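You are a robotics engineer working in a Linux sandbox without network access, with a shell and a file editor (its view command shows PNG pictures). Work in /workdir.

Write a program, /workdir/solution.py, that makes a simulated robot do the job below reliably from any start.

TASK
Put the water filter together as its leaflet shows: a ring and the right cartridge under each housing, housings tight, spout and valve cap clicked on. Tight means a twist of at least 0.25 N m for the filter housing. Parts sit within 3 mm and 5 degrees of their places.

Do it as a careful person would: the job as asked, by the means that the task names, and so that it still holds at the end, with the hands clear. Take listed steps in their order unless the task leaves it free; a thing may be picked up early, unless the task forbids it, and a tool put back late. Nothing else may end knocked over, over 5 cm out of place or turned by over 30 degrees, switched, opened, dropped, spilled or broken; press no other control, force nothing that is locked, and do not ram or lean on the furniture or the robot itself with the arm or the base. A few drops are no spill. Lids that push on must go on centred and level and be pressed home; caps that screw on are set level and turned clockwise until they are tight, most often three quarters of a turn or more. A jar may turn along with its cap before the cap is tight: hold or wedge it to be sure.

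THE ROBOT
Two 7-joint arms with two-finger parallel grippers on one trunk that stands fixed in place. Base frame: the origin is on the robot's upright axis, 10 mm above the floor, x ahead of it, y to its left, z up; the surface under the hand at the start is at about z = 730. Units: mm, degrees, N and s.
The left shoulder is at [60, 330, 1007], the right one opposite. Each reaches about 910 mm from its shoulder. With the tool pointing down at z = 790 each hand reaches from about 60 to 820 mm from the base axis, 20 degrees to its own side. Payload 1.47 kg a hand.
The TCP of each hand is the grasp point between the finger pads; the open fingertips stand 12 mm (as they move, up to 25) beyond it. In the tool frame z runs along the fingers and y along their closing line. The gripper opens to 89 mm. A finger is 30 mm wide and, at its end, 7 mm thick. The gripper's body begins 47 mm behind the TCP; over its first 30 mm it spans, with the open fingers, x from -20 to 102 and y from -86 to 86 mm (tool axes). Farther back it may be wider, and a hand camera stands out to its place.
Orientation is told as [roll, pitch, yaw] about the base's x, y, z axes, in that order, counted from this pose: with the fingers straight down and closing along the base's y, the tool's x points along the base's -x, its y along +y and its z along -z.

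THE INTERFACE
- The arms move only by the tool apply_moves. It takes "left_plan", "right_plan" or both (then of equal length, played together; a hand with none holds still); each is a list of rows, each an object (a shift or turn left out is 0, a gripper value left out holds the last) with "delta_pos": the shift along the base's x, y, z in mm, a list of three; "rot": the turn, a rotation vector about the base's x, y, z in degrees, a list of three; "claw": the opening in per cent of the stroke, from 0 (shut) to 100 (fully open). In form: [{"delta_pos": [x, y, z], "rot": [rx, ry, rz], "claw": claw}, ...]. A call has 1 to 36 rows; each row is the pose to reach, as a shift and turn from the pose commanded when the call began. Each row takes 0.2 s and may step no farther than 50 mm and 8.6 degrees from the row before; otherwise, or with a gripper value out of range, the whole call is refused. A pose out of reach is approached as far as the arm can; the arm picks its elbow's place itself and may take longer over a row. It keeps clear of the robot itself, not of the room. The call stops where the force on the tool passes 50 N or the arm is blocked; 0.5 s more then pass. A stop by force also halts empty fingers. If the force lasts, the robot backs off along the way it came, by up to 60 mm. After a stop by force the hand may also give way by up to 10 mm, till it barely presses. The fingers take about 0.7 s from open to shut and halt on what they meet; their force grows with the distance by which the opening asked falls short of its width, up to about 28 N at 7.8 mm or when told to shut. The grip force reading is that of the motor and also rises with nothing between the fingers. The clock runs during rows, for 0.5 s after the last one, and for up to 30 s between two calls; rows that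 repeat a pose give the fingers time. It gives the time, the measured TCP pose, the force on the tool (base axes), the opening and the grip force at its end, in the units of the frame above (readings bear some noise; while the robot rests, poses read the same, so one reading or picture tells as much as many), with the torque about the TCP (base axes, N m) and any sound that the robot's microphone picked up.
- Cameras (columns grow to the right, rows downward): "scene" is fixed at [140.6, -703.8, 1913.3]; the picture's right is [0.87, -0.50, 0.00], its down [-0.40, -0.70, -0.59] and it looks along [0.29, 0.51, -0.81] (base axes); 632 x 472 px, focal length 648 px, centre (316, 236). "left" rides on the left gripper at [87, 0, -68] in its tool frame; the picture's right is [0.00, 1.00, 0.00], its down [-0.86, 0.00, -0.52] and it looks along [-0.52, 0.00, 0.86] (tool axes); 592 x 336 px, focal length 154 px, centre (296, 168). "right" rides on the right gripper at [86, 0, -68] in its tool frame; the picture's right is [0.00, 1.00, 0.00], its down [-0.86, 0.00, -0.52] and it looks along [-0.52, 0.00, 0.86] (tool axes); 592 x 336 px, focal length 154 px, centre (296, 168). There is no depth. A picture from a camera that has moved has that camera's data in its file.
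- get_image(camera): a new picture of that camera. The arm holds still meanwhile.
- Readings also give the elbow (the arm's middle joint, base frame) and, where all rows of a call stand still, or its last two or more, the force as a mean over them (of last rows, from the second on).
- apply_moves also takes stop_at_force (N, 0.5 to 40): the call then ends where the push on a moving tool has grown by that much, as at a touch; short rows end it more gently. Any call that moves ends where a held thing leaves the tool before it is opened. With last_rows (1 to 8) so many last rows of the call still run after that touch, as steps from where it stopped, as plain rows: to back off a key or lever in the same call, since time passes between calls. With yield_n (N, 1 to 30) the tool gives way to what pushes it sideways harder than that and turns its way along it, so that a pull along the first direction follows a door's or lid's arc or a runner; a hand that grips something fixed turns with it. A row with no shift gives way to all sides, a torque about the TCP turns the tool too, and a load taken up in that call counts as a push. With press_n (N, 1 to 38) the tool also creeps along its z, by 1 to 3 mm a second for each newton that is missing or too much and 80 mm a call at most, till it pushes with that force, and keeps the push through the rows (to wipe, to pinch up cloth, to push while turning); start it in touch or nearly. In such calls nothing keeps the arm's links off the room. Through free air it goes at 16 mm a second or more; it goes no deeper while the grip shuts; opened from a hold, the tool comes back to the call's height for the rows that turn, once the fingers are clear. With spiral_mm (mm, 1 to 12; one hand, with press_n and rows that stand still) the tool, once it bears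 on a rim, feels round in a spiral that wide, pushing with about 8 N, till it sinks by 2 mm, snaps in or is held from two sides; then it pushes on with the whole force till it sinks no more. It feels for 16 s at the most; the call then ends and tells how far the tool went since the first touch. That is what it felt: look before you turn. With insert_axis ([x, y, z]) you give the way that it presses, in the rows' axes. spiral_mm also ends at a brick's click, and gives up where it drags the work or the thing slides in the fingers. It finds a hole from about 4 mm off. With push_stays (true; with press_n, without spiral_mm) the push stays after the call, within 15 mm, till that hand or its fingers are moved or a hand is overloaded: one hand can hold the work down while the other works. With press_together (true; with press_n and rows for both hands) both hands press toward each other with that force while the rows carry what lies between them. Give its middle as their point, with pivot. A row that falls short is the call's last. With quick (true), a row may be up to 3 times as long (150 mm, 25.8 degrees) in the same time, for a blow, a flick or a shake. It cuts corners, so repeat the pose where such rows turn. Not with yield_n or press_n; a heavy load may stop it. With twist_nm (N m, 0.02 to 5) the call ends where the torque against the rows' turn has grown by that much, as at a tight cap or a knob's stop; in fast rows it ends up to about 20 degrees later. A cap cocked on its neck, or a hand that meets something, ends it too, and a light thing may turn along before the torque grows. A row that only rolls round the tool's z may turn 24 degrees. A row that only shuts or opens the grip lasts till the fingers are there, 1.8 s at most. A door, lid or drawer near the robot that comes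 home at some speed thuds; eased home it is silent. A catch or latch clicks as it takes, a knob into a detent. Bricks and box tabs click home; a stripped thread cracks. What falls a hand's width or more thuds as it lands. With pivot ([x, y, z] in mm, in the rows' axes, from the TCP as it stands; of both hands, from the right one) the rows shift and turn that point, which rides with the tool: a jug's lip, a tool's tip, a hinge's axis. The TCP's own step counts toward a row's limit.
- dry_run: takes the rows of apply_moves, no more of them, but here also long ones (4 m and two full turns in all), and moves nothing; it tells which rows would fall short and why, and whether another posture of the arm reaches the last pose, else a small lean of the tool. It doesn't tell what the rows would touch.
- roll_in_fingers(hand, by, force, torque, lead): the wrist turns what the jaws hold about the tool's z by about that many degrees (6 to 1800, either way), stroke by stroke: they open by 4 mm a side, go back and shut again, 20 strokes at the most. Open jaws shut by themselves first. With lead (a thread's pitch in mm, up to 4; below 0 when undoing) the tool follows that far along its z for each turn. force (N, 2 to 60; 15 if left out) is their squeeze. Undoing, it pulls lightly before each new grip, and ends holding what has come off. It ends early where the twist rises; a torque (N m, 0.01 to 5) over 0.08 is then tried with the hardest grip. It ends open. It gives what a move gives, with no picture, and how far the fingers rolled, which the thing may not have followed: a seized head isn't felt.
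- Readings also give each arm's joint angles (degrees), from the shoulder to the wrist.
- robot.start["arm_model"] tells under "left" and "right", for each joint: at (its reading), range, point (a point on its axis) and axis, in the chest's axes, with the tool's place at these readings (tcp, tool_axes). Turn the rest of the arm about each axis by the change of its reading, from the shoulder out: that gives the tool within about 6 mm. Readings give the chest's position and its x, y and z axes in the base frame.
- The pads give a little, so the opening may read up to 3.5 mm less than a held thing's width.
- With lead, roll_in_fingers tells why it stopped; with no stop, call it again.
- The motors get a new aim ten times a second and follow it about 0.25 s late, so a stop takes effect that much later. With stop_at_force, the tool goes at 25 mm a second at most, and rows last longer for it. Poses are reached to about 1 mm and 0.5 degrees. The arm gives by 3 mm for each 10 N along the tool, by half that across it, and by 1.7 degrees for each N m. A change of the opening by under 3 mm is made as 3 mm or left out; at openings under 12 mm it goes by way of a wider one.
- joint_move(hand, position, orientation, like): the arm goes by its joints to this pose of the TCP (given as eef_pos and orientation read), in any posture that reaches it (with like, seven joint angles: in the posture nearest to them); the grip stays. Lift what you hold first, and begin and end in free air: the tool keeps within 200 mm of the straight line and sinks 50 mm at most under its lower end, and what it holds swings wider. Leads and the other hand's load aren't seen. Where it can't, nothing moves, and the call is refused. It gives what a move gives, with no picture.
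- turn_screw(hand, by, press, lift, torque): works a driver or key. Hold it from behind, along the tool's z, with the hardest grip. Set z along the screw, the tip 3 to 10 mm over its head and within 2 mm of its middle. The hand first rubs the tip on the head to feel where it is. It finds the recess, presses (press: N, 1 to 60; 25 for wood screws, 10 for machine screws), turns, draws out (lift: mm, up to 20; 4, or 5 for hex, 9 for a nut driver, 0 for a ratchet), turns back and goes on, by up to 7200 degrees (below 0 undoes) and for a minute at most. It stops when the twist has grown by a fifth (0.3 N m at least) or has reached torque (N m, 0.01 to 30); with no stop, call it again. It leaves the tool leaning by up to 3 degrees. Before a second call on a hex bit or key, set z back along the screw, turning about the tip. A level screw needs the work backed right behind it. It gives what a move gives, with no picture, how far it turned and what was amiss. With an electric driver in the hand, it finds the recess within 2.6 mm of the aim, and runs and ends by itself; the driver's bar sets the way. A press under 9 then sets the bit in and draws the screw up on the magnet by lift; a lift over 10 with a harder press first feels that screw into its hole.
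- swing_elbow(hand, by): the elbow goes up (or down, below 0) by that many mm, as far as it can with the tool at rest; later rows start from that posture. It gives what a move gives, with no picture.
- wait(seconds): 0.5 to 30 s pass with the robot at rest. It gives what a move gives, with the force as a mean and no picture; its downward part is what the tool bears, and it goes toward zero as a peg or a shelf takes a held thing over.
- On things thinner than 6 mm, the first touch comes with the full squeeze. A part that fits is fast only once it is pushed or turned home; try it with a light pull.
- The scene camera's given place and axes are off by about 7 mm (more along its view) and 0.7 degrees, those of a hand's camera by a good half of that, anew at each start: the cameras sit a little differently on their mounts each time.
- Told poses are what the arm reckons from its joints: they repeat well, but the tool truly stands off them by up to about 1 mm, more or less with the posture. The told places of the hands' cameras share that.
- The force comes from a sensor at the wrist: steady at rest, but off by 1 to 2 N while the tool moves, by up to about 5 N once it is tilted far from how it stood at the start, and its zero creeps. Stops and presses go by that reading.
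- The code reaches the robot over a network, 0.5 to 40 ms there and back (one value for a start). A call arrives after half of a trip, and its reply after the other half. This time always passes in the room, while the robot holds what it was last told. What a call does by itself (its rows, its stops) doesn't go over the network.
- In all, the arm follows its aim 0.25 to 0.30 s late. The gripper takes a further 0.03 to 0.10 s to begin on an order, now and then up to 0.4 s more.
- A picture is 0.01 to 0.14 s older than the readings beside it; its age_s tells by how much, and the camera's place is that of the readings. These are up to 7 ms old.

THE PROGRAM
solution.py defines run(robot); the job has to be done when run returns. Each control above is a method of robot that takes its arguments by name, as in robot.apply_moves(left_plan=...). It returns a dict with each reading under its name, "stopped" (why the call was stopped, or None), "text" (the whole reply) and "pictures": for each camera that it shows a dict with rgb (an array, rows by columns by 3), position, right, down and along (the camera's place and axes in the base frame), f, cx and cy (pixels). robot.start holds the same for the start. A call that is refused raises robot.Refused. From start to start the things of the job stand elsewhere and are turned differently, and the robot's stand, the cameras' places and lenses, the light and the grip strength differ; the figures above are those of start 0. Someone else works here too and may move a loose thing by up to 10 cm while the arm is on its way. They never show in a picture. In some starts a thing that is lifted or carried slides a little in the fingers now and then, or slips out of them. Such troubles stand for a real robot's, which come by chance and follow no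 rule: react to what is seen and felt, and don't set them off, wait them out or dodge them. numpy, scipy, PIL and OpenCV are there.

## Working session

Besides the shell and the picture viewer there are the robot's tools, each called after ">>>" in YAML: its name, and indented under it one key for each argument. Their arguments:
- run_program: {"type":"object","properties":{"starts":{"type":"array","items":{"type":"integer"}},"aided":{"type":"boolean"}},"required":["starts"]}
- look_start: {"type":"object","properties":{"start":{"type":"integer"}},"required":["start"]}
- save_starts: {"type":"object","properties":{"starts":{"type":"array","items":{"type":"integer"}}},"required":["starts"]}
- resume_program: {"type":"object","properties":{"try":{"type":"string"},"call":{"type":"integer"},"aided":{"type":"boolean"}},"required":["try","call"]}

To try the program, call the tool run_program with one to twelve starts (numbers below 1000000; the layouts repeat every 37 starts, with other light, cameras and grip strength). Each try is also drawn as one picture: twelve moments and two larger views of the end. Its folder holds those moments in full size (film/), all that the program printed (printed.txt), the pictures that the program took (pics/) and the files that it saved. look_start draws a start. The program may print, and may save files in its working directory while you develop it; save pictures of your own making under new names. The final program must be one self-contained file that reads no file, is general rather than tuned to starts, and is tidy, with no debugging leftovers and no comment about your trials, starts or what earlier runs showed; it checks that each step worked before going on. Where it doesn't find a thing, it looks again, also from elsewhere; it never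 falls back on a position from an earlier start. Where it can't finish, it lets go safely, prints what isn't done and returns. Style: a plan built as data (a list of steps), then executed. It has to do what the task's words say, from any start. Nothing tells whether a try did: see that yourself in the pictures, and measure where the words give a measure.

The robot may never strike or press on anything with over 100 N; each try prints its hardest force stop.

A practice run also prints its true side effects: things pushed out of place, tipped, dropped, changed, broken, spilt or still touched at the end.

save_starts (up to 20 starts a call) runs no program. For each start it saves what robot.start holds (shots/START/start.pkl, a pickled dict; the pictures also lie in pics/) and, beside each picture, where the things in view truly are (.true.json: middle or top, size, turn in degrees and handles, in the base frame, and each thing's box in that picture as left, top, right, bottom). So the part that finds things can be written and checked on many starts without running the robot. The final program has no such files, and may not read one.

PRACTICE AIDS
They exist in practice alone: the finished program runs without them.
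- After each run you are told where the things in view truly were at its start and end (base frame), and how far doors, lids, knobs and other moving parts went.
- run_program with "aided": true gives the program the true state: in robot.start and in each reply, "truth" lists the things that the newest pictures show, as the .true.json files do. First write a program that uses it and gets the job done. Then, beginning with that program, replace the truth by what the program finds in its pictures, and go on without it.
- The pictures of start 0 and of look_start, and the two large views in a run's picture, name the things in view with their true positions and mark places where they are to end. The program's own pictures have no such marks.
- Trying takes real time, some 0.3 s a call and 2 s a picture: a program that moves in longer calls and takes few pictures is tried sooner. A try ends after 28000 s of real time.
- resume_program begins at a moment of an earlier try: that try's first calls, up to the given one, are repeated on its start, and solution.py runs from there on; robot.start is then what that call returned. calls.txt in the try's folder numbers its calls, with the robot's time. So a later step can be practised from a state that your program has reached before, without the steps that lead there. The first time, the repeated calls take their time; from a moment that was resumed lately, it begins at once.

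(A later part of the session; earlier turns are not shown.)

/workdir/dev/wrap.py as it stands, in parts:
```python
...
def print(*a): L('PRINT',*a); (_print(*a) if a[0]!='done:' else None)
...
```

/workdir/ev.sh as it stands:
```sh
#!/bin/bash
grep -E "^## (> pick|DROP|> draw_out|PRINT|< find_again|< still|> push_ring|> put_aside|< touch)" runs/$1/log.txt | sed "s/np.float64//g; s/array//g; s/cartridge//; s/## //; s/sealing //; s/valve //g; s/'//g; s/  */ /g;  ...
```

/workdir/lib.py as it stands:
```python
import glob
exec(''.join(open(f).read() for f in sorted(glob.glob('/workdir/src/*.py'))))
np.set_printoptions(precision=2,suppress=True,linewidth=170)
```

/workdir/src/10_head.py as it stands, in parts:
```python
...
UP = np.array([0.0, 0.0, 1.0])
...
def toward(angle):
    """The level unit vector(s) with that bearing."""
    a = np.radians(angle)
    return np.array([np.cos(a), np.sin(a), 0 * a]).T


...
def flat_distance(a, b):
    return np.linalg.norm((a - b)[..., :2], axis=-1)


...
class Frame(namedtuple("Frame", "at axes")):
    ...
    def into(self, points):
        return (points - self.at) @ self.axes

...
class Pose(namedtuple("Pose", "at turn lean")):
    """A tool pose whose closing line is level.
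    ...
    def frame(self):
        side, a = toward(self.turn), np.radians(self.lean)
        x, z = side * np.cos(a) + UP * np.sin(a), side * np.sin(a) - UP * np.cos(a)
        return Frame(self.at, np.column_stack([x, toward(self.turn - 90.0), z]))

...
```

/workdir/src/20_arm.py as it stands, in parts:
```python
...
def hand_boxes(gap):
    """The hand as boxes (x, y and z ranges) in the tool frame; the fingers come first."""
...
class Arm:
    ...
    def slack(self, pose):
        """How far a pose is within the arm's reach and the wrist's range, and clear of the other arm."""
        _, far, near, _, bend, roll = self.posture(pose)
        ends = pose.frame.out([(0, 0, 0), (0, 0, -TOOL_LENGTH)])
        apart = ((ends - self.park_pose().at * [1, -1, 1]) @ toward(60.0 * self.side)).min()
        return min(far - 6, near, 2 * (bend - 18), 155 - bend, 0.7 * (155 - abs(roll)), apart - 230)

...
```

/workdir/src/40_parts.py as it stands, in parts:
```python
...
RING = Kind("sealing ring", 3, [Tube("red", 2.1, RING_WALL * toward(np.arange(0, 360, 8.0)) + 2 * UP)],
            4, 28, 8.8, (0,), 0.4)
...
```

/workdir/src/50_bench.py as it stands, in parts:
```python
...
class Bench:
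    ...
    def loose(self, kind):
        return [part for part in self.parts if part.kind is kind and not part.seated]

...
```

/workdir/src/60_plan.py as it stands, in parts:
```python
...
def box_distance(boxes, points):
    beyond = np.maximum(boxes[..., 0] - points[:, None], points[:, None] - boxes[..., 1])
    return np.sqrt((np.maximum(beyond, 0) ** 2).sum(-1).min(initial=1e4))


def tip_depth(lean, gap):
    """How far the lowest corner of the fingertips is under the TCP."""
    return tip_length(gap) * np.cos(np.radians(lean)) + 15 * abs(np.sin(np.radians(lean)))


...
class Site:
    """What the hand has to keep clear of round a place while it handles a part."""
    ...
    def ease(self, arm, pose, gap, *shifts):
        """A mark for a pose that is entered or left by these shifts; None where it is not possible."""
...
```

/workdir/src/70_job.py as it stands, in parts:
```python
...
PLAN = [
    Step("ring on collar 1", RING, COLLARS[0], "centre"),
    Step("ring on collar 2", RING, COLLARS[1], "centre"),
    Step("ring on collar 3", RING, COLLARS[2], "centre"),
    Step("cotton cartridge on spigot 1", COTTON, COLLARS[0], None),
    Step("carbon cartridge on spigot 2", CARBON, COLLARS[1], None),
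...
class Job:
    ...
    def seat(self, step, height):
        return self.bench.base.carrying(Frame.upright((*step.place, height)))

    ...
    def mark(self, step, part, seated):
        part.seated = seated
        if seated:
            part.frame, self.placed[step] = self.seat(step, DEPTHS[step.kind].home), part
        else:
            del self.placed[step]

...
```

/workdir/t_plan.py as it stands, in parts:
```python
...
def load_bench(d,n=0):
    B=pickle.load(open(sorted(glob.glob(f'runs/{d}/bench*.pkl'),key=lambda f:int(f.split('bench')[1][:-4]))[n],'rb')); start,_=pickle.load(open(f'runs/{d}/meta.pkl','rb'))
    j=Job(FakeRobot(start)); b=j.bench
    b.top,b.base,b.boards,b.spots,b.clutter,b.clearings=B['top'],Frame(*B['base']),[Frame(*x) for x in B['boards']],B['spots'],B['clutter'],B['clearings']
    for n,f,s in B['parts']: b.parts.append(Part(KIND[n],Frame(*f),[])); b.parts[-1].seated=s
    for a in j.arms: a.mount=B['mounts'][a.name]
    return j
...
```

View /workdir/v/a.png

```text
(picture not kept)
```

```bash
cd /workdir && export OMP_NUM_THREADS=1 && ./ev.sh 020_start9 | grep -m2 push_ring; ./ev.sh 020_start30 | grep -A22 "DROP spout"; grep -h -m1 "leant" runs/017_start31/log.txt | cut -c1-150; cat > t_x.py <<'E'
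import sys; sys.argv=sys.argv[:1]
from t_plan import *
j=load_bench('020_start9',-1); b=j.bench; st=PLAN[1]; p=min(b.loose(RING),key=lambda p:flat_distance(p.middle,j.seat(st,0).at)); j.mark(st,p,True)
print([(q.middle,q.seated) for q in b.parts if q.kind is RING])
side=-80; at=p.frame.at+35*toward(side); site=Site(b,p.middle,p)
for turn in (90,-90):
  for lean in (0,25):
    q=Pose(at+(tip_depth(lean,0)+1)*UP,side+turn,lean); print([(a.slack(q),site.ease(a,q,0,30*UP)) for a in j.arms], box_distance(hand_boxes(0),q.frame.into(site.things)))
E
python t_x.py
```

```text
> push_ring ((-86.10054825320614), (13.596891308766887))
> push_ring ((-87.6944074883349), (13.729307390816425))
DROP spout 5
> draw_out (([ 626, -327, 750]), Pose(at=([ 607, -317, 781]), turn=0, lean=0), ([24., 0., 0.]))
< still (True, 0.67, ERR [-0.4 -0.2 0.8] tilt 86.7/87)
< find (([ 649, -329, 746 ]), 0.72, ERR [-0.8 0.2 3.1] tilt 89.7/87)
> pick spout [ 649 -329 746 ] ease 11.2 right lean -15/-15 roll -25/-79 goal [677 -35. 735]
< still (True, 0.55, ERR [0.8 0. 2.2] tilt 85.8/87)
< find (([ 649, -329, 745]), 0.73, ERR [-0.8 -0. 0.7] tilt 88.3/87)
!! the fingers met something over the spout
> pick spout [ 649 -329 745] ease 11.1 right lean -15/-13 roll -25/-81 goal [677 -35. 735]
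< still (True, 0.55, ERR [ 1.1 -0.3 2.1] tilt 85.8/87)
< find (([ 648, -330, 745]), 0.76, ERR [-0.6 -0.2 0.6] tilt 88.5/87)
!! the fingers met something over the spout
> pick spout [ 648 -330 745] ease 11.3 right lean -15/-14 roll -23/-80 goal [677 -35. 735]
< still (True, 0.51, ERR [0.3 0.2 0.6] tilt 85.6/87)
< find (([ 647, -329, 746]), 0.74, ERR [-1.7 0.4 0.5] tilt 89.6/87)
!! the fingers met something over the spout
> pick spout [ 647 -329 746] ease 12.0 right lean -15/-15 roll -23/-80 goal [677 -35. 735]
< still (True, 0.49, ERR [ 1.7 -0.6 2.4] tilt 85.6/87)
< find (([ 648, -330, 745]), 0.76, ERR [-1. 0.1 -0. ] tilt 88.8/87)
!! the fingers met something over the spout
> pick spout [ 648 -330 745] ease 11.6 right lean -15/-14 roll -23/-80 goal [677 -35. 735]
< still (True, 0.55, ERR [ 1.8 -0.6 1.2] tilt 85.2/87)
< find (([ 649, -331 , 747]), 0.75, ERR [-0.1 -0.4 1.7] tilt 89.0/87)
406 t696 apply r 31  -> [559.3, -152.7, 812.9] [-0.3, 60.9, -90.5] F[0.3, -0.4, -0.5] Tz0.01 g26.4/27.5 q[-70, 94, 78, 118, -43, 43, -70] ['the right 
[(array([ 461.45, -182.99,  777.42]), True), (array([ 488.88, -397.43,  761.83]), False), (array([ 546.12, -190.39,  777.42]), True)]
[(np.float64(-24.267237551435528), None), (np.float64(42.60204573009466), None)] 0.9999911450999477
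[(np.float64(-19.706638160337803), None), (np.float64(-38.42286867367926), None)] 2.0225473306577975
[(np.float64(-24.267237551435528), None), (np.float64(-16.057307697744776), None)] 0.9999911450999477
[(np.float64(-86.59831857737959), None), (np.float64(-16.51235605842835), None)] 1.5154575969472788
```

```bash
cd /workdir && ls && wc -l src/*.py && cat build.sh && cat src/10_head.py src/20_arm.py
```

```text
build.sh
cal9.pkl
data.py
dev
draw.py
e1.py
e2.py
e3.py
ed.py
ev.sh
geo1.py
lg.sh
lib.py
mont.py
pics
runs
shots
solution.py
src
src_v1
start0
t_cal.py
t_cap.py
t_close.py
t_col.py
t_dims.py
t_drop.py
t_elb.py
t_hand.py
t_moves.py
t_parts.py
t_plan.py
t_post.py
t_rail.py
t_ring.py
t_show.py
t_sp.py
t_sp2.py
t_sp3.py
t_stock.py
t_syn.py
t_tr.py
t_x.py
t_yaw.py
tr.py
v
  126 src/10_head.py
  237 src/20_arm.py
  316 src/30_view.py
  182 src/40_parts.py
  223 src/50_bench.py
  300 src/60_plan.py
  558 src/70_job.py
 1942 total
#!/bin/bash
cd /workdir
if [ "$1" = final ]; then cat src/*.py > solution.py; else (cat src/*.py dev/log.py; echo "ONLY=${1:-None}"; cat dev/wrap.py; [ -n "$2" ] && cat dev/$2.py) > solution.py; fi
python -c "exec(open('solution.py').read())" && wc -l solution.py
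"""Assemble the three-stage water filter as its leaflet shows.

The hand cameras are calibrated on the outlines of the filter base and the two boards, and every
part is located by fitting its outline.  PLAN lists the leaflet's steps.  Each step is a loop of
look, carry, fasten and check, so a part that lies down, is out of one hand's reach, has been
moved or has slipped is simply taken up again from where it is seen.

Units: mm, degrees, N and N m, in the robot's base frame unless a name says otherwise.
"""
from collections import namedtuple
from copy import copy
from functools import cached_property
from itertools import product

import cv2
import numpy as np
from scipy import ndimage
from scipy.optimize import least_squares
from scipy.spatial.transform import Rotation


class Trouble(Exception):
    """An action did not work out."""


class Lost(Trouble):
    """The bench is no longer as it was last seen."""


class Balked(Trouble):
    """An arm could not go where it was sent."""


# ---------------------------------------------------------------- geometry

UP = np.array([0.0, 0.0, 1.0])


def unit(v):
    return v / np.maximum(np.linalg.norm(v, axis=-1, keepdims=True), 1e-9)


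def wrap(angle):
    return (angle + 180.0) % 360.0 - 180.0


def bearing(v):
    return np.degrees(np.arctan2(v[..., 1], v[..., 0]))


def toward(angle):
    """The level unit vector(s) with that bearing."""
    a = np.radians(angle)
    return np.array([np.cos(a), np.sin(a), 0 * a]).T


def rotation(vector):
    return Rotation.from_rotvec(np.asarray(vector, float), degrees=True).as_matrix()


def flat_distance(a, b):
    return np.linalg.norm((a - b)[..., :2], axis=-1)


def ramp(x, zero, one):
    return np.clip((x - zero) / (one - zero), 0.0, 1.0)


class Frame(namedtuple("Frame", "at axes")):
    """A rigid pose: its origin, and its axes as columns."""

    @staticmethod
    def upright(at, yaw=0.0):
        return Frame(np.asarray(at, float), rotation(UP * yaw))

    def out(self, points):
        return np.asarray(points, float) @ self.axes.T + self.at

    def into(self, points):
        return (points - self.at) @ self.axes

    def carrying(self, local):
        return Frame(self.out(local.at), self.axes @ local.axes)

    def seen_from(self, other):
        return Frame(other.into(self.at), np.linalg.solve(other.axes, self.axes))

    def nudged(self, change):
        """Shifted by change[:3] and turned about its origin by change[3:]."""
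        return Frame(self.at + change[:3], rotation(change[3:]) @ self.axes)

    def shifted(self, shift):
        return Frame(self.at + shift, self.axes)

    @property
    def axis(self):
        return self.axes[:, 2]

    @property
    def yaw(self):
        return float(bearing(self.axes[:, 0]))

    @property
    def tilt(self):
        return float(np.degrees(np.arccos(np.clip(self.axes[2, 2], -1, 1))))


class Pose(namedtuple("Pose", "at turn lean")):
    """A tool pose whose closing line is level.

    turn is the bearing of the camera's side; a positive lean points the fingers to that side.
    """

    @property
    def frame(self):
        side, a = toward(self.turn), np.radians(self.lean)
        x, z = side * np.cos(a) + UP * np.sin(a), side * np.sin(a) - UP * np.cos(a)
        return Frame(self.at, np.column_stack([x, toward(self.turn - 90.0), z]))

    def shifted(self, shift):
        return Pose(self.at + shift, self.turn, self.lean)

    def at_height(self, z):
        return self.shifted(UP * (z - self.at[2]))


# ---------------------------------------------------------------- the arms

FULL_GAP = 88.8
LOOK_DOWN = 31.0            # the lean at which a hand's camera looks straight down
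CAMERA = np.array([86.5, 0.0, -68.0])
UPPER_ARM, FOREARM, WRIST_OFFSET, TOOL_LENGTH = 297.6, 351.1, 76.0, 247.0
FOREARM_CRANK = 12.75       # the angle between the forearm's axis and the line from elbow to wrist
MAX_ROWS = 36

# The arm's bearing, the wrist's room outward and inward, the elbow's height, and the wrist's two angles.
Posture = namedtuple("Posture", "heading far near elbow bend roll")


def tip_length(gap):
    """How far the fingertips stand beyond the TCP: they swing on 55 mm links."""
    return np.sqrt(55.0 ** 2 - (gap / 2 - 8.9) ** 2) - 30.0


def hand_boxes(gap):
    """The hand as boxes (x, y and z ranges) in the tool frame; the fingers come first."""
    half, tip = gap / 2, tip_length(gap)
    finger = [((-15, 15), (half, half + 8), (tip - 18, tip)),
              ((-15, 15), (half, half + 14), (tip - 38, tip - 18)),
              ((-15, 15), (half + 2, half + 24), (tip - 52, tip - 38)),
              ((-15, 15), (half / 2 + 8, half + 38), (-85, tip - 52))]
    boxes = [(x, sorted(side * np.array(y)), z) for x, y, z in finger for side in (1, -1)]
    knuckles = 68 + 0.4 * half
    return np.array(boxes + [((-22, 22), (-50, 50), (-75, -46)),
                             ((-15, 15), (half / 2 + 20, knuckles), (-85, -40)),
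                             ((-15, 15), (-knuckles, -half / 2 - 20), (-85, -40)),
                             ((-60, 38), (-25, 25), (-125, -73)),
                             ((-38, 38), (-52, 52), (-150, -75)),
                             ((-42, 42), (-60, 60), (-180, -150)),
                             ((-50, 50), (-55, 55), (-290, -180)),
                             ((68, 103), (-14, 14), (-90, -48))], float)


def box_corners(boxes):
    return boxes[:, range(3), list(product((0, 1), repeat=3))]


class Arm:
    """One arm with its gripper and camera."""

    def __init__(self, link, name):
        self.link, self.name = link, name
        self.side = 1.0 if name == "left" else -1.0
        start = link.robot.start
        chest = Frame(np.array(start["chest position"]), np.array(start["chest axes"]).T)
        self.shoulder = chest.out(start["arm_model"][name]["point"][0])
        self.mount = np.zeros(6)    # the camera's error of place and turn, in its own axes
        self.idle = np.zeros(3)     # the force that was last read in free air
        self.balked = []            # the poses that it has failed to get to
        self.parked = True

    def read(self, what):
        return np.array(self.link.last[f"{self.name}_{what}"], float)

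    @property
    def gap(self):
        return float(self.read("finger_gap"))

    @property
    def push(self):
        return self.read("force") - self.idle

    @property
    def frame(self):
        turned = Rotation.from_euler("xyz", self.read("orientation"), degrees=True).as_matrix()
        return Frame(self.read("eef_pos"), turned @ np.diag([-1.0, 1.0, -1.0]))

    @property
    def pose(self):
        at, axes = self.frame
        return Pose(at, float(bearing(axes[:, 1])) + 90.0,
                    float(np.degrees(np.arctan2(axes[2, 0], -axes[2, 2]))))

    def posture(self, pose):
        """How the arm stands at a pose when its elbow is up."""
        x, y, along = pose.frame.axes.T
        hub = pose.at - TOOL_LENGTH * along - self.shoulder
        forearm = toward(bearing(hub))
        for _ in range(3):
            offset = unit(forearm - along * (forearm @ along))
            wrist = hub - WRIST_OFFSET * offset
            span, outward = np.linalg.norm(wrist), toward(bearing(wrist))
            cosine = (FOREARM ** 2 + span ** 2 - UPPER_ARM ** 2) / (2 * FOREARM * span)
            slope = np.arcsin(wrist[2] / span) - np.arccos(np.clip(cosine, -1, 1))
            rise = slope - np.radians(FOREARM_CRANK)
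            bend = 90 + np.degrees(rise - np.arctan2(along @ outward, -along[2]))
            if bend > 5:
                forearm = outward * np.cos(rise) + UP * np.sin(rise)
        elbow = self.shoulder[2] + wrist[2] - FOREARM * np.sin(slope)
        return Posture(bearing(wrist), UPPER_ARM + FOREARM - span, wrist @ outward - 140, elbow, bend,
                       np.degrees(np.arctan2(offset @ y, offset @ x)))

    def slack(self, pose):
        """How far a pose is within the arm's reach and the wrist's range, and clear of the other arm."""
        _, far, near, _, bend, roll = self.posture(pose)
        ends = pose.frame.out([(0, 0, 0), (0, 0, -TOOL_LENGTH)])
        apart = ((ends - self.park_pose().at * [1, -1, 1]) @ toward(60.0 * self.side)).min()
        return min(far - 6, near, 2 * (bend - 18), 155 - bend, 0.7 * (155 - abs(roll)), apart - 230)

    def eased(self, pose):
        """A pose close by that neither stretches the arm out nor straightens the wrist."""
        for _ in range(40):
            heading, far, near, _, bend, _ = self.posture(pose)
            if (bend < 15 or near < -20) and abs(pose.lean) > 2:
                pose = pose._replace(lean=pose.lean - 2 * np.sign(pose.lean))
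            elif far < 4:
                pose = pose.shifted(-4 * toward(heading))
            else:
                break
        return pose

    def park_pose(self):
        at = self.shoulder + [310.0, 110.0 * self.side, 30.0]
        return Pose(at, 0.0, LOOK_DOWN - 6)

    def untangle(self):
        """Go up and to the parking place, with the elbow up and the wrist in the middle of its range."""
        pose = self.park_pose()
        if flat_distance(self.pose.at, pose.at) > 20:
            self.play(self.rows_to([self.eased(self.pose.at_height(pose.at[2] + 40))], 42.0, 7.5))
        angles = Rotation.from_matrix(pose.frame.axes @ np.diag([-1.0, 1.0, -1.0]))
        swing = -self.side * float(self.posture(pose).heading)
        self.link.call("joint_move", hand=self.name, position=pose.at.tolist(),
                       orientation=angles.as_euler("xyz", degrees=True).tolist(),
                       like=[swing, -35, 0, 125, 0, 60, swing])

    def raise_elbow(self):
        sag = float(self.posture(self.pose).elbow - self.read("elbow")[2])
        if sag > 50:
            self.link.call("swing_elbow", hand=self.name, by=sag - 10)

    def misgivings(self, pose):
        """How often the arm has failed to get to a pose like this one."""
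        return sum(flat_distance(pose.at, other.at) < 100 and abs(wrap(pose.turn - other.turn)) < 25
                   and abs(pose.lean - other.lean) < 15 for other in self.balked)

    def turn_between(self, start, end):
        """The turn from one pose to another that does not cross the end of the wrist's range."""
        swing, *_, roll = np.subtract(self.posture(end), self.posture(start))
        return swing + roll + wrap(end.turn - start.turn - swing - roll)

    def rows_to(self, poses, step, turn_step):
        origin, last = self.frame, self.pose
        askew = Rotation.from_matrix(last.frame.axes @ origin.axes.T).as_rotvec(degrees=True)
        count = int((np.linalg.norm(askew) + 6) // 7)
        rows = [{"rot": (askew * (i + 1) / count).tolist()} for i in range(count)]
        for pose in poses:
            shift, turn, lean = pose.at - last.at, self.turn_between(last, pose), pose.lean - last.lean
            size = max(np.linalg.norm(shift) / step, np.hypot(turn, lean) / turn_step)
            shares = list(np.arange(1, np.ceil(size) + 1) / max(np.ceil(size), 1)) or [1.0]
            if size > 1:
                shares.insert(-1, 1 - 0.25 / len(shares))
            for s in shares:
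                at, axes = Pose(last.at + s * shift, last.turn + s * turn, last.lean + s * lean).frame
                spin = Rotation.from_matrix(axes @ origin.axes.T).as_rotvec(degrees=True)
                rows.append({"delta_pos": (at - origin.at).tolist(), "rot": spin.tolist()})
            last = pose
        return rows

    def play(self, rows, **options):
        """Run rows of any number; tells whether something stopped them."""
        shift, turn = np.zeros(3), Rotation.identity()
        for i in range(0, len(rows), MAX_ROWS):
            plan = []
            for row in rows[i:i + MAX_ROWS]:
                at = np.array(row.get("delta_pos", np.zeros(3)))
                spin = Rotation.from_rotvec(row.get("rot", np.zeros(3)), degrees=True)
                plan.append({**row, "delta_pos": (at - shift).tolist(),
                             "rot": (spin * turn.inv()).as_rotvec(degrees=True).tolist()})
            if self.link.call("apply_moves", **{f"{self.name}_plan": plan}, **options)["stopped"]:
                return True
            shift, turn = at, spin
        return False

    def move(self, *poses, gap=None, step=42.0):
        """Move through free air."""
        for way in (poses, poses[-1:]):
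            rows = self.rows_to(way, step, 7.5)
            rows.append(dict(rows[-1]))
            if gap is not None:
                rows[0]["claw"] = min(100.0, 100.0 * gap / FULL_GAP)
            stopped = self.play(rows) or np.linalg.norm(self.push) > 7.5
            miss = np.linalg.norm(self.frame.at - poses[-1].at)
            if stopped or miss < 3:
                break
        if stopped or miss > 8:
            self.balked.append(poses[-1])
            raise Balked(f"the {self.name} arm {'was stopped on its way' if stopped else 'fell short'}")
        self.idle = self.read("force")

    def jog(self, shift):
        """A short, straight move that may begin or end in touch."""
        count = int(np.linalg.norm(shift) // 10) + 1
        return self.play([{"delta_pos": (shift * min(i / count, 1)).tolist()} for i in range(1, count + 2)])

    def bear_down(self, force, give=1.0):
        """Take one step toward pushing down with that force, giving way to the side; tells whether it is reached."""
        excess = (self.push - force * UP) * [give, give, 1]
        return np.linalg.norm(excess) < 2.5 or self.jog(np.clip(excess * [0.2, 0.2, 0.45], -2.5, 8))

    def relax(self):
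        for _ in range(10):
            if self.bear_down(0):
                return

    def feel_to(self, pose, force, step=5.0):
        """Move slowly; tells whether the hand met that force on the way."""
        return self.play(self.rows_to([pose], step, 4.0), stop_at_force=force)

    def picture(self):
        return View(self, self.link.call("get_image", camera=self.name)["pictures"][self.name])

    def set_gap(self, gap):
        claw = float(np.clip(100.0 * gap / FULL_GAP, 0, 100))
        self.link.call("apply_moves", **{f"{self.name}_plan": [{"claw": claw}]})


class Link:
    """The way to the robot; it keeps the last readings and what has been heard."""

    def __init__(self, robot):
        self.robot, self.last, self.heard = robot, robot.start, ""

    def call(self, control, **arguments):
        try:
            reply = getattr(self.robot, control)(**arguments)
        except self.robot.Refused as refusal:
            raise Trouble(f"{control} was refused: {refusal}") from refusal
        self.last = {**self.last, **reply}
        self.heard += " ".join(line for line in reply["text"].splitlines() if line.startswith("heard"))
        return reply
```

```bash
cd /workdir && cat src/60_plan.py
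```

```text
# ---------------------------------------------------------------- choosing grips and paths

LEANS = (0, 10, 20, 30, 42, 55, 60, -15, -30, -42, -55)
MAX_LEAN = 66
RING_GRIPS = {0: (23.4, 21.5), 28: (25.8, 23.0)}    # lean: the TCP's distance from the ring's axis, and its height
CAP_GRIPS = {0: 18.5, 4: 22.0, 8: 26.0}             # rank: how far the cap's middle is beyond the TCP
BEND_HOLDS = [(7.0, 0.0, 135.0), (22.0, 0.0, 147.0)]    # for a spout whose stem is out of reach
STROKE = 24.0                                       # how far a part rolls across the fingertips

Carry = namedtuple("Carry", "ease arm pick place goal")
Stroke = namedtuple("Stroke", "ease arm start shift")


def first(results):
    return next(filter(None, results), None)


def box_distance(boxes, points):
    beyond = np.maximum(boxes[..., 0] - points[:, None], points[:, None] - boxes[..., 1])
    return np.sqrt((np.maximum(beyond, 0) ** 2).sum(-1).min(initial=1e4))


def tip_depth(lean, gap):
    """How far the lowest corner of the fingertips is under the TCP."""
    return tip_length(gap) * np.cos(np.radians(lean)) + 15 * abs(np.sin(np.radians(lean)))


def turns_for(kind, frame):
    """The turns of the hand at which its closing line is square to a part's axis; a ring is taken at any."""
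    if kind is RING or abs(frame.axis[2]) > 0.997:
        return np.arange(0, 360, 15.0)
    return bearing(frame.axis) + np.array([0, 180])


def holding(held, goal, turn):
    """The tool pose that brings a held part's foot and axis to a goal."""
    slant = np.arctan2(held.axis[0], -held.axis[2]) - np.arctan2(goal.axis @ toward(turn), goal.axis[2])
    pose = Pose(np.zeros(3), turn, float(wrap(np.degrees(slant))))
    return pose.shifted(goal.at - pose.frame.out(held.at))


def facing(held, goal):
    """The turn of the hand at which a held part has an upright goal's yaw."""
    return goal.yaw - holding(held, goal, 0.0).frame.carrying(held).yaw


def between_pads(kind, held, gap):
    """How a part sits in the tool frame once the pads have shut on it."""
    if kind is RING:
        return held.shifted([0, np.sign(held.at[1]) * (RING.radius - gap / 2) - held.at[1], 0])
    return held.nudged([0, -held.at[1], 0, *np.degrees(np.cross(held.axis, unit(held.axis * [1, 0, 1])))])


def swung(held, ahead, aside):
    """How a part sits in the tool frame if it has swung so that its foot is off by that much."""
    return held.nudged([*(ahead * np.cross(held.axis, [0, 1, 0]) + [0, aside, 0]), 0, 0.5 * ahead, 0])


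def likely_misses(kind, held):
    """The (ahead, aside) offsets to try for a part that has met the rim of its seat, the likeliest first."""
    if kind is not SPOUT:
        return [(0, 0), (2.5, 0), (-2.5, 0), (0, 2), (0, -2), (5, 0), (-5, 0), (8, 0), (-8, 0)]
    sag = -held.axes[:, 0] @ np.cross(held.axis, [0, 1, 0])     # the arch's weight swings the foot this way
    aheads = sorted(np.arange(-20, 21, 2.5), key=lambda ahead: abs(ahead) - 0.45 * sag * ahead)[:12]
    return [(ahead, 0) for ahead in aheads] + list(product(aheads[:4], (2.5, -2.5)))


def way_out(kind, frame, pose):
    """The shift from a grip that brings the fingertips clear of the part: up, or from a spout's arch backward."""
    rise = frame.out(kind.surface)[:, 2].max() + 22 + tip_depth(pose.lean, kind.opening) - pose.at[2]
    back = -pose.frame.axis
    return back * min(rise / back[2], 110.0) if kind is SPOUT else rise * UP


class Site:
    """What the hand has to keep clear of round a place while it handles a part."""

    def __init__(self, bench, centre, part=None, radius=330):
        self.bench = bench
        self.things, self.clutter = (points[flat_distance(points, centre) < radius]
                                     for points in (bench.obstacles(part), bench.clutter))

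    def ease(self, arm, pose, gap, *shifts):
        """A mark for a pose that is entered or left by these shifts; None where it is not possible."""
        if abs(pose.lean) > MAX_LEAN or arm.slack(pose) < 0:
            return None
        tool, boxes = pose.frame, hand_boxes(gap)
        corners = tool.out(box_corners(boxes))
        height = (corners[..., 2] - self.bench.floor(corners)).min(1)
        if height[:2].min() < -2 or height[6:].min() < 8:
            return None
        slack = min(arm.slack(pose.shifted(shift)) for shift in (0, *shifts))
        things, clutter = (box_distance(boxes, tool.into(points)) for points in (self.things, self.clutter))
        if slack < 0 or things < 1 or clutter < 6:
            return None
        return (2 * ramp(slack, 0, 30) + 4 * np.sqrt(ramp(things, 1, 12)) + 2 * ramp(clutter, 6, 50)
                - abs(pose.lean) * (0.02 if pose.lean > 0 else 0.035) - abs(arm.posture(pose).roll) / 400
                - 0.4 * arm.parked - 2 * arm.misgivings(pose))

    def passes(self, pose, gap, load):
        """Whether the hand and the (kind, held) load in it, which may slide, are well clear of everything."""
        tool, points = pose.frame, np.concatenate([self.things, self.clutter])
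        points = points[flat_distance(points, pose.at) < 300]
        for slide in (0, load[0].height / 6) if load else ():
            kind, frame = load[0], tool.carrying(load[1]).shifted(-slide * UP)
            near = frame.into(points[flat_distance(points, frame.at) < 150])
            if kind.distance(near).min(initial=99) < 14 or frame.out(kind.surface)[:, 2].min() < self.bench.top + 30:
                return False
        return box_distance(hand_boxes(gap), tool.into(points)) > 14


def grips(bench, part):
    """Tool poses that take a part, each with a key that is the same for the same hold and begins with its rank."""
    kind, frame = part.kind, part.frame

    def pose(at, turn, lean, room):
        return Pose(at, turn, lean).at_height(max(at[2], bench.floor(at) + room + tip_depth(lean, kind.width)))

    for turn in turns_for(kind, frame):
        if kind is RING:
            for (lean, (offset, height)), side in product(RING_GRIPS.items(), (90, -90)):
                outward = toward(turn + side)
                spoke = unit(outward - frame.axis * (frame.axis @ outward))
                at = part.middle + (RING_WALL + (offset - RING_WALL) * (spoke @ outward)) * spoke + height * UP
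                yield (lean / 14, lean, side, round(15 * spoke[2])), pose(at, turn, lean, -1.5)
            continue
        if kind is CAP:
            for (rank, beyond), lean in product(CAP_GRIPS.items(), LEANS):
                at = part.middle - beyond * Pose(part.middle, turn, lean).frame.axis
                yield (rank, lean, turn * (abs(frame.axis[2]) < 0.997)), pose(at, turn, lean, 1.5)
            continue
        holds, ranks = [UP * hold for hold in kind.holds], range(len(kind.holds))
        if kind is SPOUT and frame.tilt < 4:
            holds, ranks = (holds + BEND_HOLDS, (0, 2, 4, 12, 14)) if turn % 180 == 0 else (holds, (8, 8, 8))
            turn += frame.yaw
        for (rank, hold), lean in product(zip(ranks, holds), LEANS):
            key = (rank, lean, hold[2], turn * (kind is SPOUT or frame.tilt > 4))
            yield key, pose(frame.out(hold), turn, lean, np.clip(kind.radius - 12, 1.2, 6))


def fits_in_hand(part, pose):
    """Whether nothing but the pads would touch a part that is taken at this pose."""
    kind, own = part.kind, pose.frame.into(part.frame.out(part.kind.surface))
    if kind is SPOUT:
        aside = own[abs(own[:, 1]) > 4]
        return box_distance(hand_boxes(kind.opening), own) > 9 and box_distance(hand_boxes(kind.width), aside) > 7
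    return kind is RING or box_distance(hand_boxes(kind.opening), own) > 4


def best_picks(bench, arms, part):
    """For each arm and way of holding a part, the easiest grip as (ease, arm, pose); easiest first."""
    kind, site, best = part.kind, Site(bench, part.middle, part), {}
    for arm, (key, pose) in product(arms, grips(bench, part)):
        ease = site.ease(arm, pose, kind.opening, way_out(kind, part.frame, pose))
        if ease is not None and ease - 0.4 * key[0] > best.get((arm, key), (-99,))[0] and fits_in_hand(part, pose):
            best[arm, key] = (ease - 0.4 * key[0], arm, pose)
    return sorted(best.values(), key=lambda pick: -pick[0])


def best_place(site, arm, kind, held, goal, rise):
    """The easiest (ease, pose) that puts a held part at a goal, or None; a seat is entered squarely from a rise."""
    turns, marks = turns_for(kind, goal), []
    if kind is SPOUT and goal.tilt < 4:
        turns = [facing(held, goal)]
    for turn in turns:
        pose = holding(held, goal, turn)
        frame = pose.frame.carrying(held)
        if abs(pose.lean) > MAX_LEAN or (rise and frame.seen_from(goal).tilt > 8):
            continue
        ease = site.ease(arm, pose, kind.width + 8, rise * UP, way_out(kind, frame, pose))
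        if ease is not None and frame.out(kind.surface)[:, 2].min() > site.bench.top - 8:
            marks.append((ease, pose))
    return max(marks, key=lambda mark: mark[0], default=None)


def best_carry(bench, picks, part, goal, rise=0.0):
    """The easiest way to bring a part to a goal in one grip, or None."""
    site, best = Site(bench, goal.at, part), None
    for ease, arm, pick in picks:
        if best and ease + 8 <= best.ease:
            break
        place = best_place(site, arm, part.kind, part.frame.seen_from(pick.frame), goal, rise)
        if place and (not best or ease + place[0] > best.ease):
            best = Carry(ease + place[0], arm, pick, place[1], goal)
    return best


def spout_beds(bench, part, near):
    """Frames from which a spout that is let go comes to lie on bare bench; the flattest and nearest first."""
    clearings = bench.clearings_near(near, part)
    for tilt, spot, heading in product((90, 60, 45), clearings, range(0, 360, 30)):
        foot, head = spot - 75 * toward(heading), spot + 75 * toward(heading)
        if max(flat_distance(clearings, end).min() for end in (foot, head)) < 35:
            yield Frame(foot + SPOUT.radius * UP, rotation(UP * heading) @ rotation([0, tilt, 0]))


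def spout_carry(bench, picks, part, goal, rise):
    """The carry into the socket, turned as near to the goal as can be, or else one to where both hands reach."""
    for turn in sorted(range(-180, 180, 20), key=abs):
        turned = goal.nudged([0, 0, 0, 0, 0, turn]) if turn else goal
        carry = bench.room(turned.out(SPOUT.surface), part).min() > 14 and best_carry(bench, picks, part, turned, rise)
        if carry:
            return carry
    return first(best_carry(bench, picks, part, bed) for bed in spout_beds(bench, part, goal.at * [1, 0, 1]))


def headroom(part):
    """How far over the bench to aim with a part that is set down, for the fingertips or a ring's edge come first."""
    return {CAP: 4, RING: 6 + RING_WALL * np.sin(np.radians(part.frame.tilt))}.get(part.kind, 0)


def next_carry(bench, arms, part, goal, rise):
    """The carry to the goal, or else one to a place from which the part can go on."""
    kind, picks = part.kind, best_picks(bench, arms, part)
    if kind is SPOUT or not picks:
        return picks and spout_carry(bench, picks, part, goal, rise)
    direct = best_carry(bench, picks, part, goal, rise)
    if direct and part.frame.tilt < 45:
        return direct
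    clearings = bench.clearings_near(0.6 * part.middle + 0.4 * goal.at, part) + headroom(part) * UP
    better = []
    for tilt in (0, 90, 180):
        options, ways = [], [way for way in resting(kind) if abs(way.tilt - tilt) < 1]
        for spot, way in product(clearings[::7 if better else 1], ways):
            rested = Part(kind, way.shifted(spot), [])
            carry = best_carry(bench, picks, part, rested.frame)
            if not carry:
                continue
            again, goals = best_picks(bench, arms, rested), [(way.shifted(spot), 0) for way in better]
            onward = first(best_carry(bench, again, rested, *to) for to in goals or [(goal, rise)])
            if onward:
                options.append(carry._replace(ease=carry.ease + 0.5 * onward.ease - 12))
            if len(options) == 4:
                break
        if options or direct:
            return max(options, key=lambda carry: carry.ease, default=direct)
        better = ways
    return None


def best_stroke(bench, arms, part):
    """The stroke of the shut fingertips over a part's top that rolls or slides it into the open, or None."""
    kind, frame, site, strokes = part.kind, part.frame, Site(bench, part.middle, part), []
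    own, others = frame.out(kind.surface), np.concatenate([site.things, site.clutter])
    others = others[others[:, 2] > own[:, 2].min() + 3]
    lying = abs(frame.axis[2]) < 0.7
    rolls = lying and not kind.thin
    centre = frame.out(100 * UP) if kind is SPOUT else part.middle
    for heading in bearing(frame.axis) + np.array([90, -90]) if rolls else range(0, 360, 30):
        way = toward(heading)
        room = flat_distance(own[:, None] + STROKE * way, others).min(initial=20)
        gain = room / 4 + 6 * bool(best_picks(bench.without([part]), arms, Part(kind, frame.shifted(STROKE * way), [])))
        for arm, turn, lean in product(arms, range(0, 360, 180 if rolls else 90), (0, 15, -15, 30, -30)):
            pose = Pose(centre, heading + turn, lean)
            across, _, along = pose.frame.axes.T
            rolled = STROKE * across * np.sign(across @ way) * rolls
            pose = pose.shifted(-rolled / 2 - ((kind.width if lying else kind.height) / 2 + tip_length(0)) * along)
            shift = STROKE * way + rolled
            eases = [site.ease(arm, end, 0, 30 * UP) for end in (pose, pose.shifted(shift))]
            if None not in eases:
                strokes.append(Stroke(gain + sum(eases) / 2, arm, pose, shift))
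    return max(strokes, key=lambda stroke: stroke.ease, default=None)


def make_room(bench, arms, wanted):
    """A carry that takes away a loose neighbour which hems a part in, and that neighbour."""
    def order(part):
        return not best_picks(bench.without([part]), arms, wanted), flat_distance(part.middle, wanted.middle)

    neighbours = [part for part in bench.parts if not (part is wanted or part.seated or part.kind.thin)
                  and flat_distance(part.middle, wanted.middle) < 160]
    if not best_picks(bench.without(neighbours), arms, wanted) and best_stroke(bench, arms, wanted):
        return None
    for part in sorted(neighbours, key=order):
        picks = best_picks(bench, arms, part)
        spots = [spot for spot in bench.clearings_near(bench.base.at, part) if flat_distance(spot, wanted.middle) > 170]
        for way in sorted(resting(part.kind), key=lambda way: way.tilt):
            carries = [best_carry(bench, picks, part, way.shifted(spot)) for spot in spots[::3]]
            if any(carries):
                return max(filter(None, carries), key=lambda carry: carry.ease), part
    return None


def path_to(bench, arm, goal, gap, part=None, load=None):
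    """Poses up from where the hand is and across to over a goal, as low as is safe."""
    start = arm.pose
    turn, lean, length = arm.turn_between(start, goal), goal.lean - start.lean, flat_distance(start.at, goal.at)
    shares = np.linspace(0, 1, 2 + int(max(length / 34, np.hypot(turn, lean) / 7)))
    site = Site(bench, (start.at + goal.at) / 2, part, length / 2 + 300)
    z = max(start.at[2], goal.at[2])
    if len(shares) > 4:     # the forearm, too, has to pass over everything
        z = max(z, bench.top + 250 - TOOL_LENGTH * min(-pose.frame.axis[2] for pose in (start, goal)))
    while True:
        path = [arm.eased(Pose(start.at + s * (goal.at - start.at), start.turn + s * turn,
                               start.lean + s * lean).at_height(z)) for s in shares]
        if z > bench.top + 320 or all(site.passes(pose, gap, load) for pose in path):
            return path
        z += 15
```

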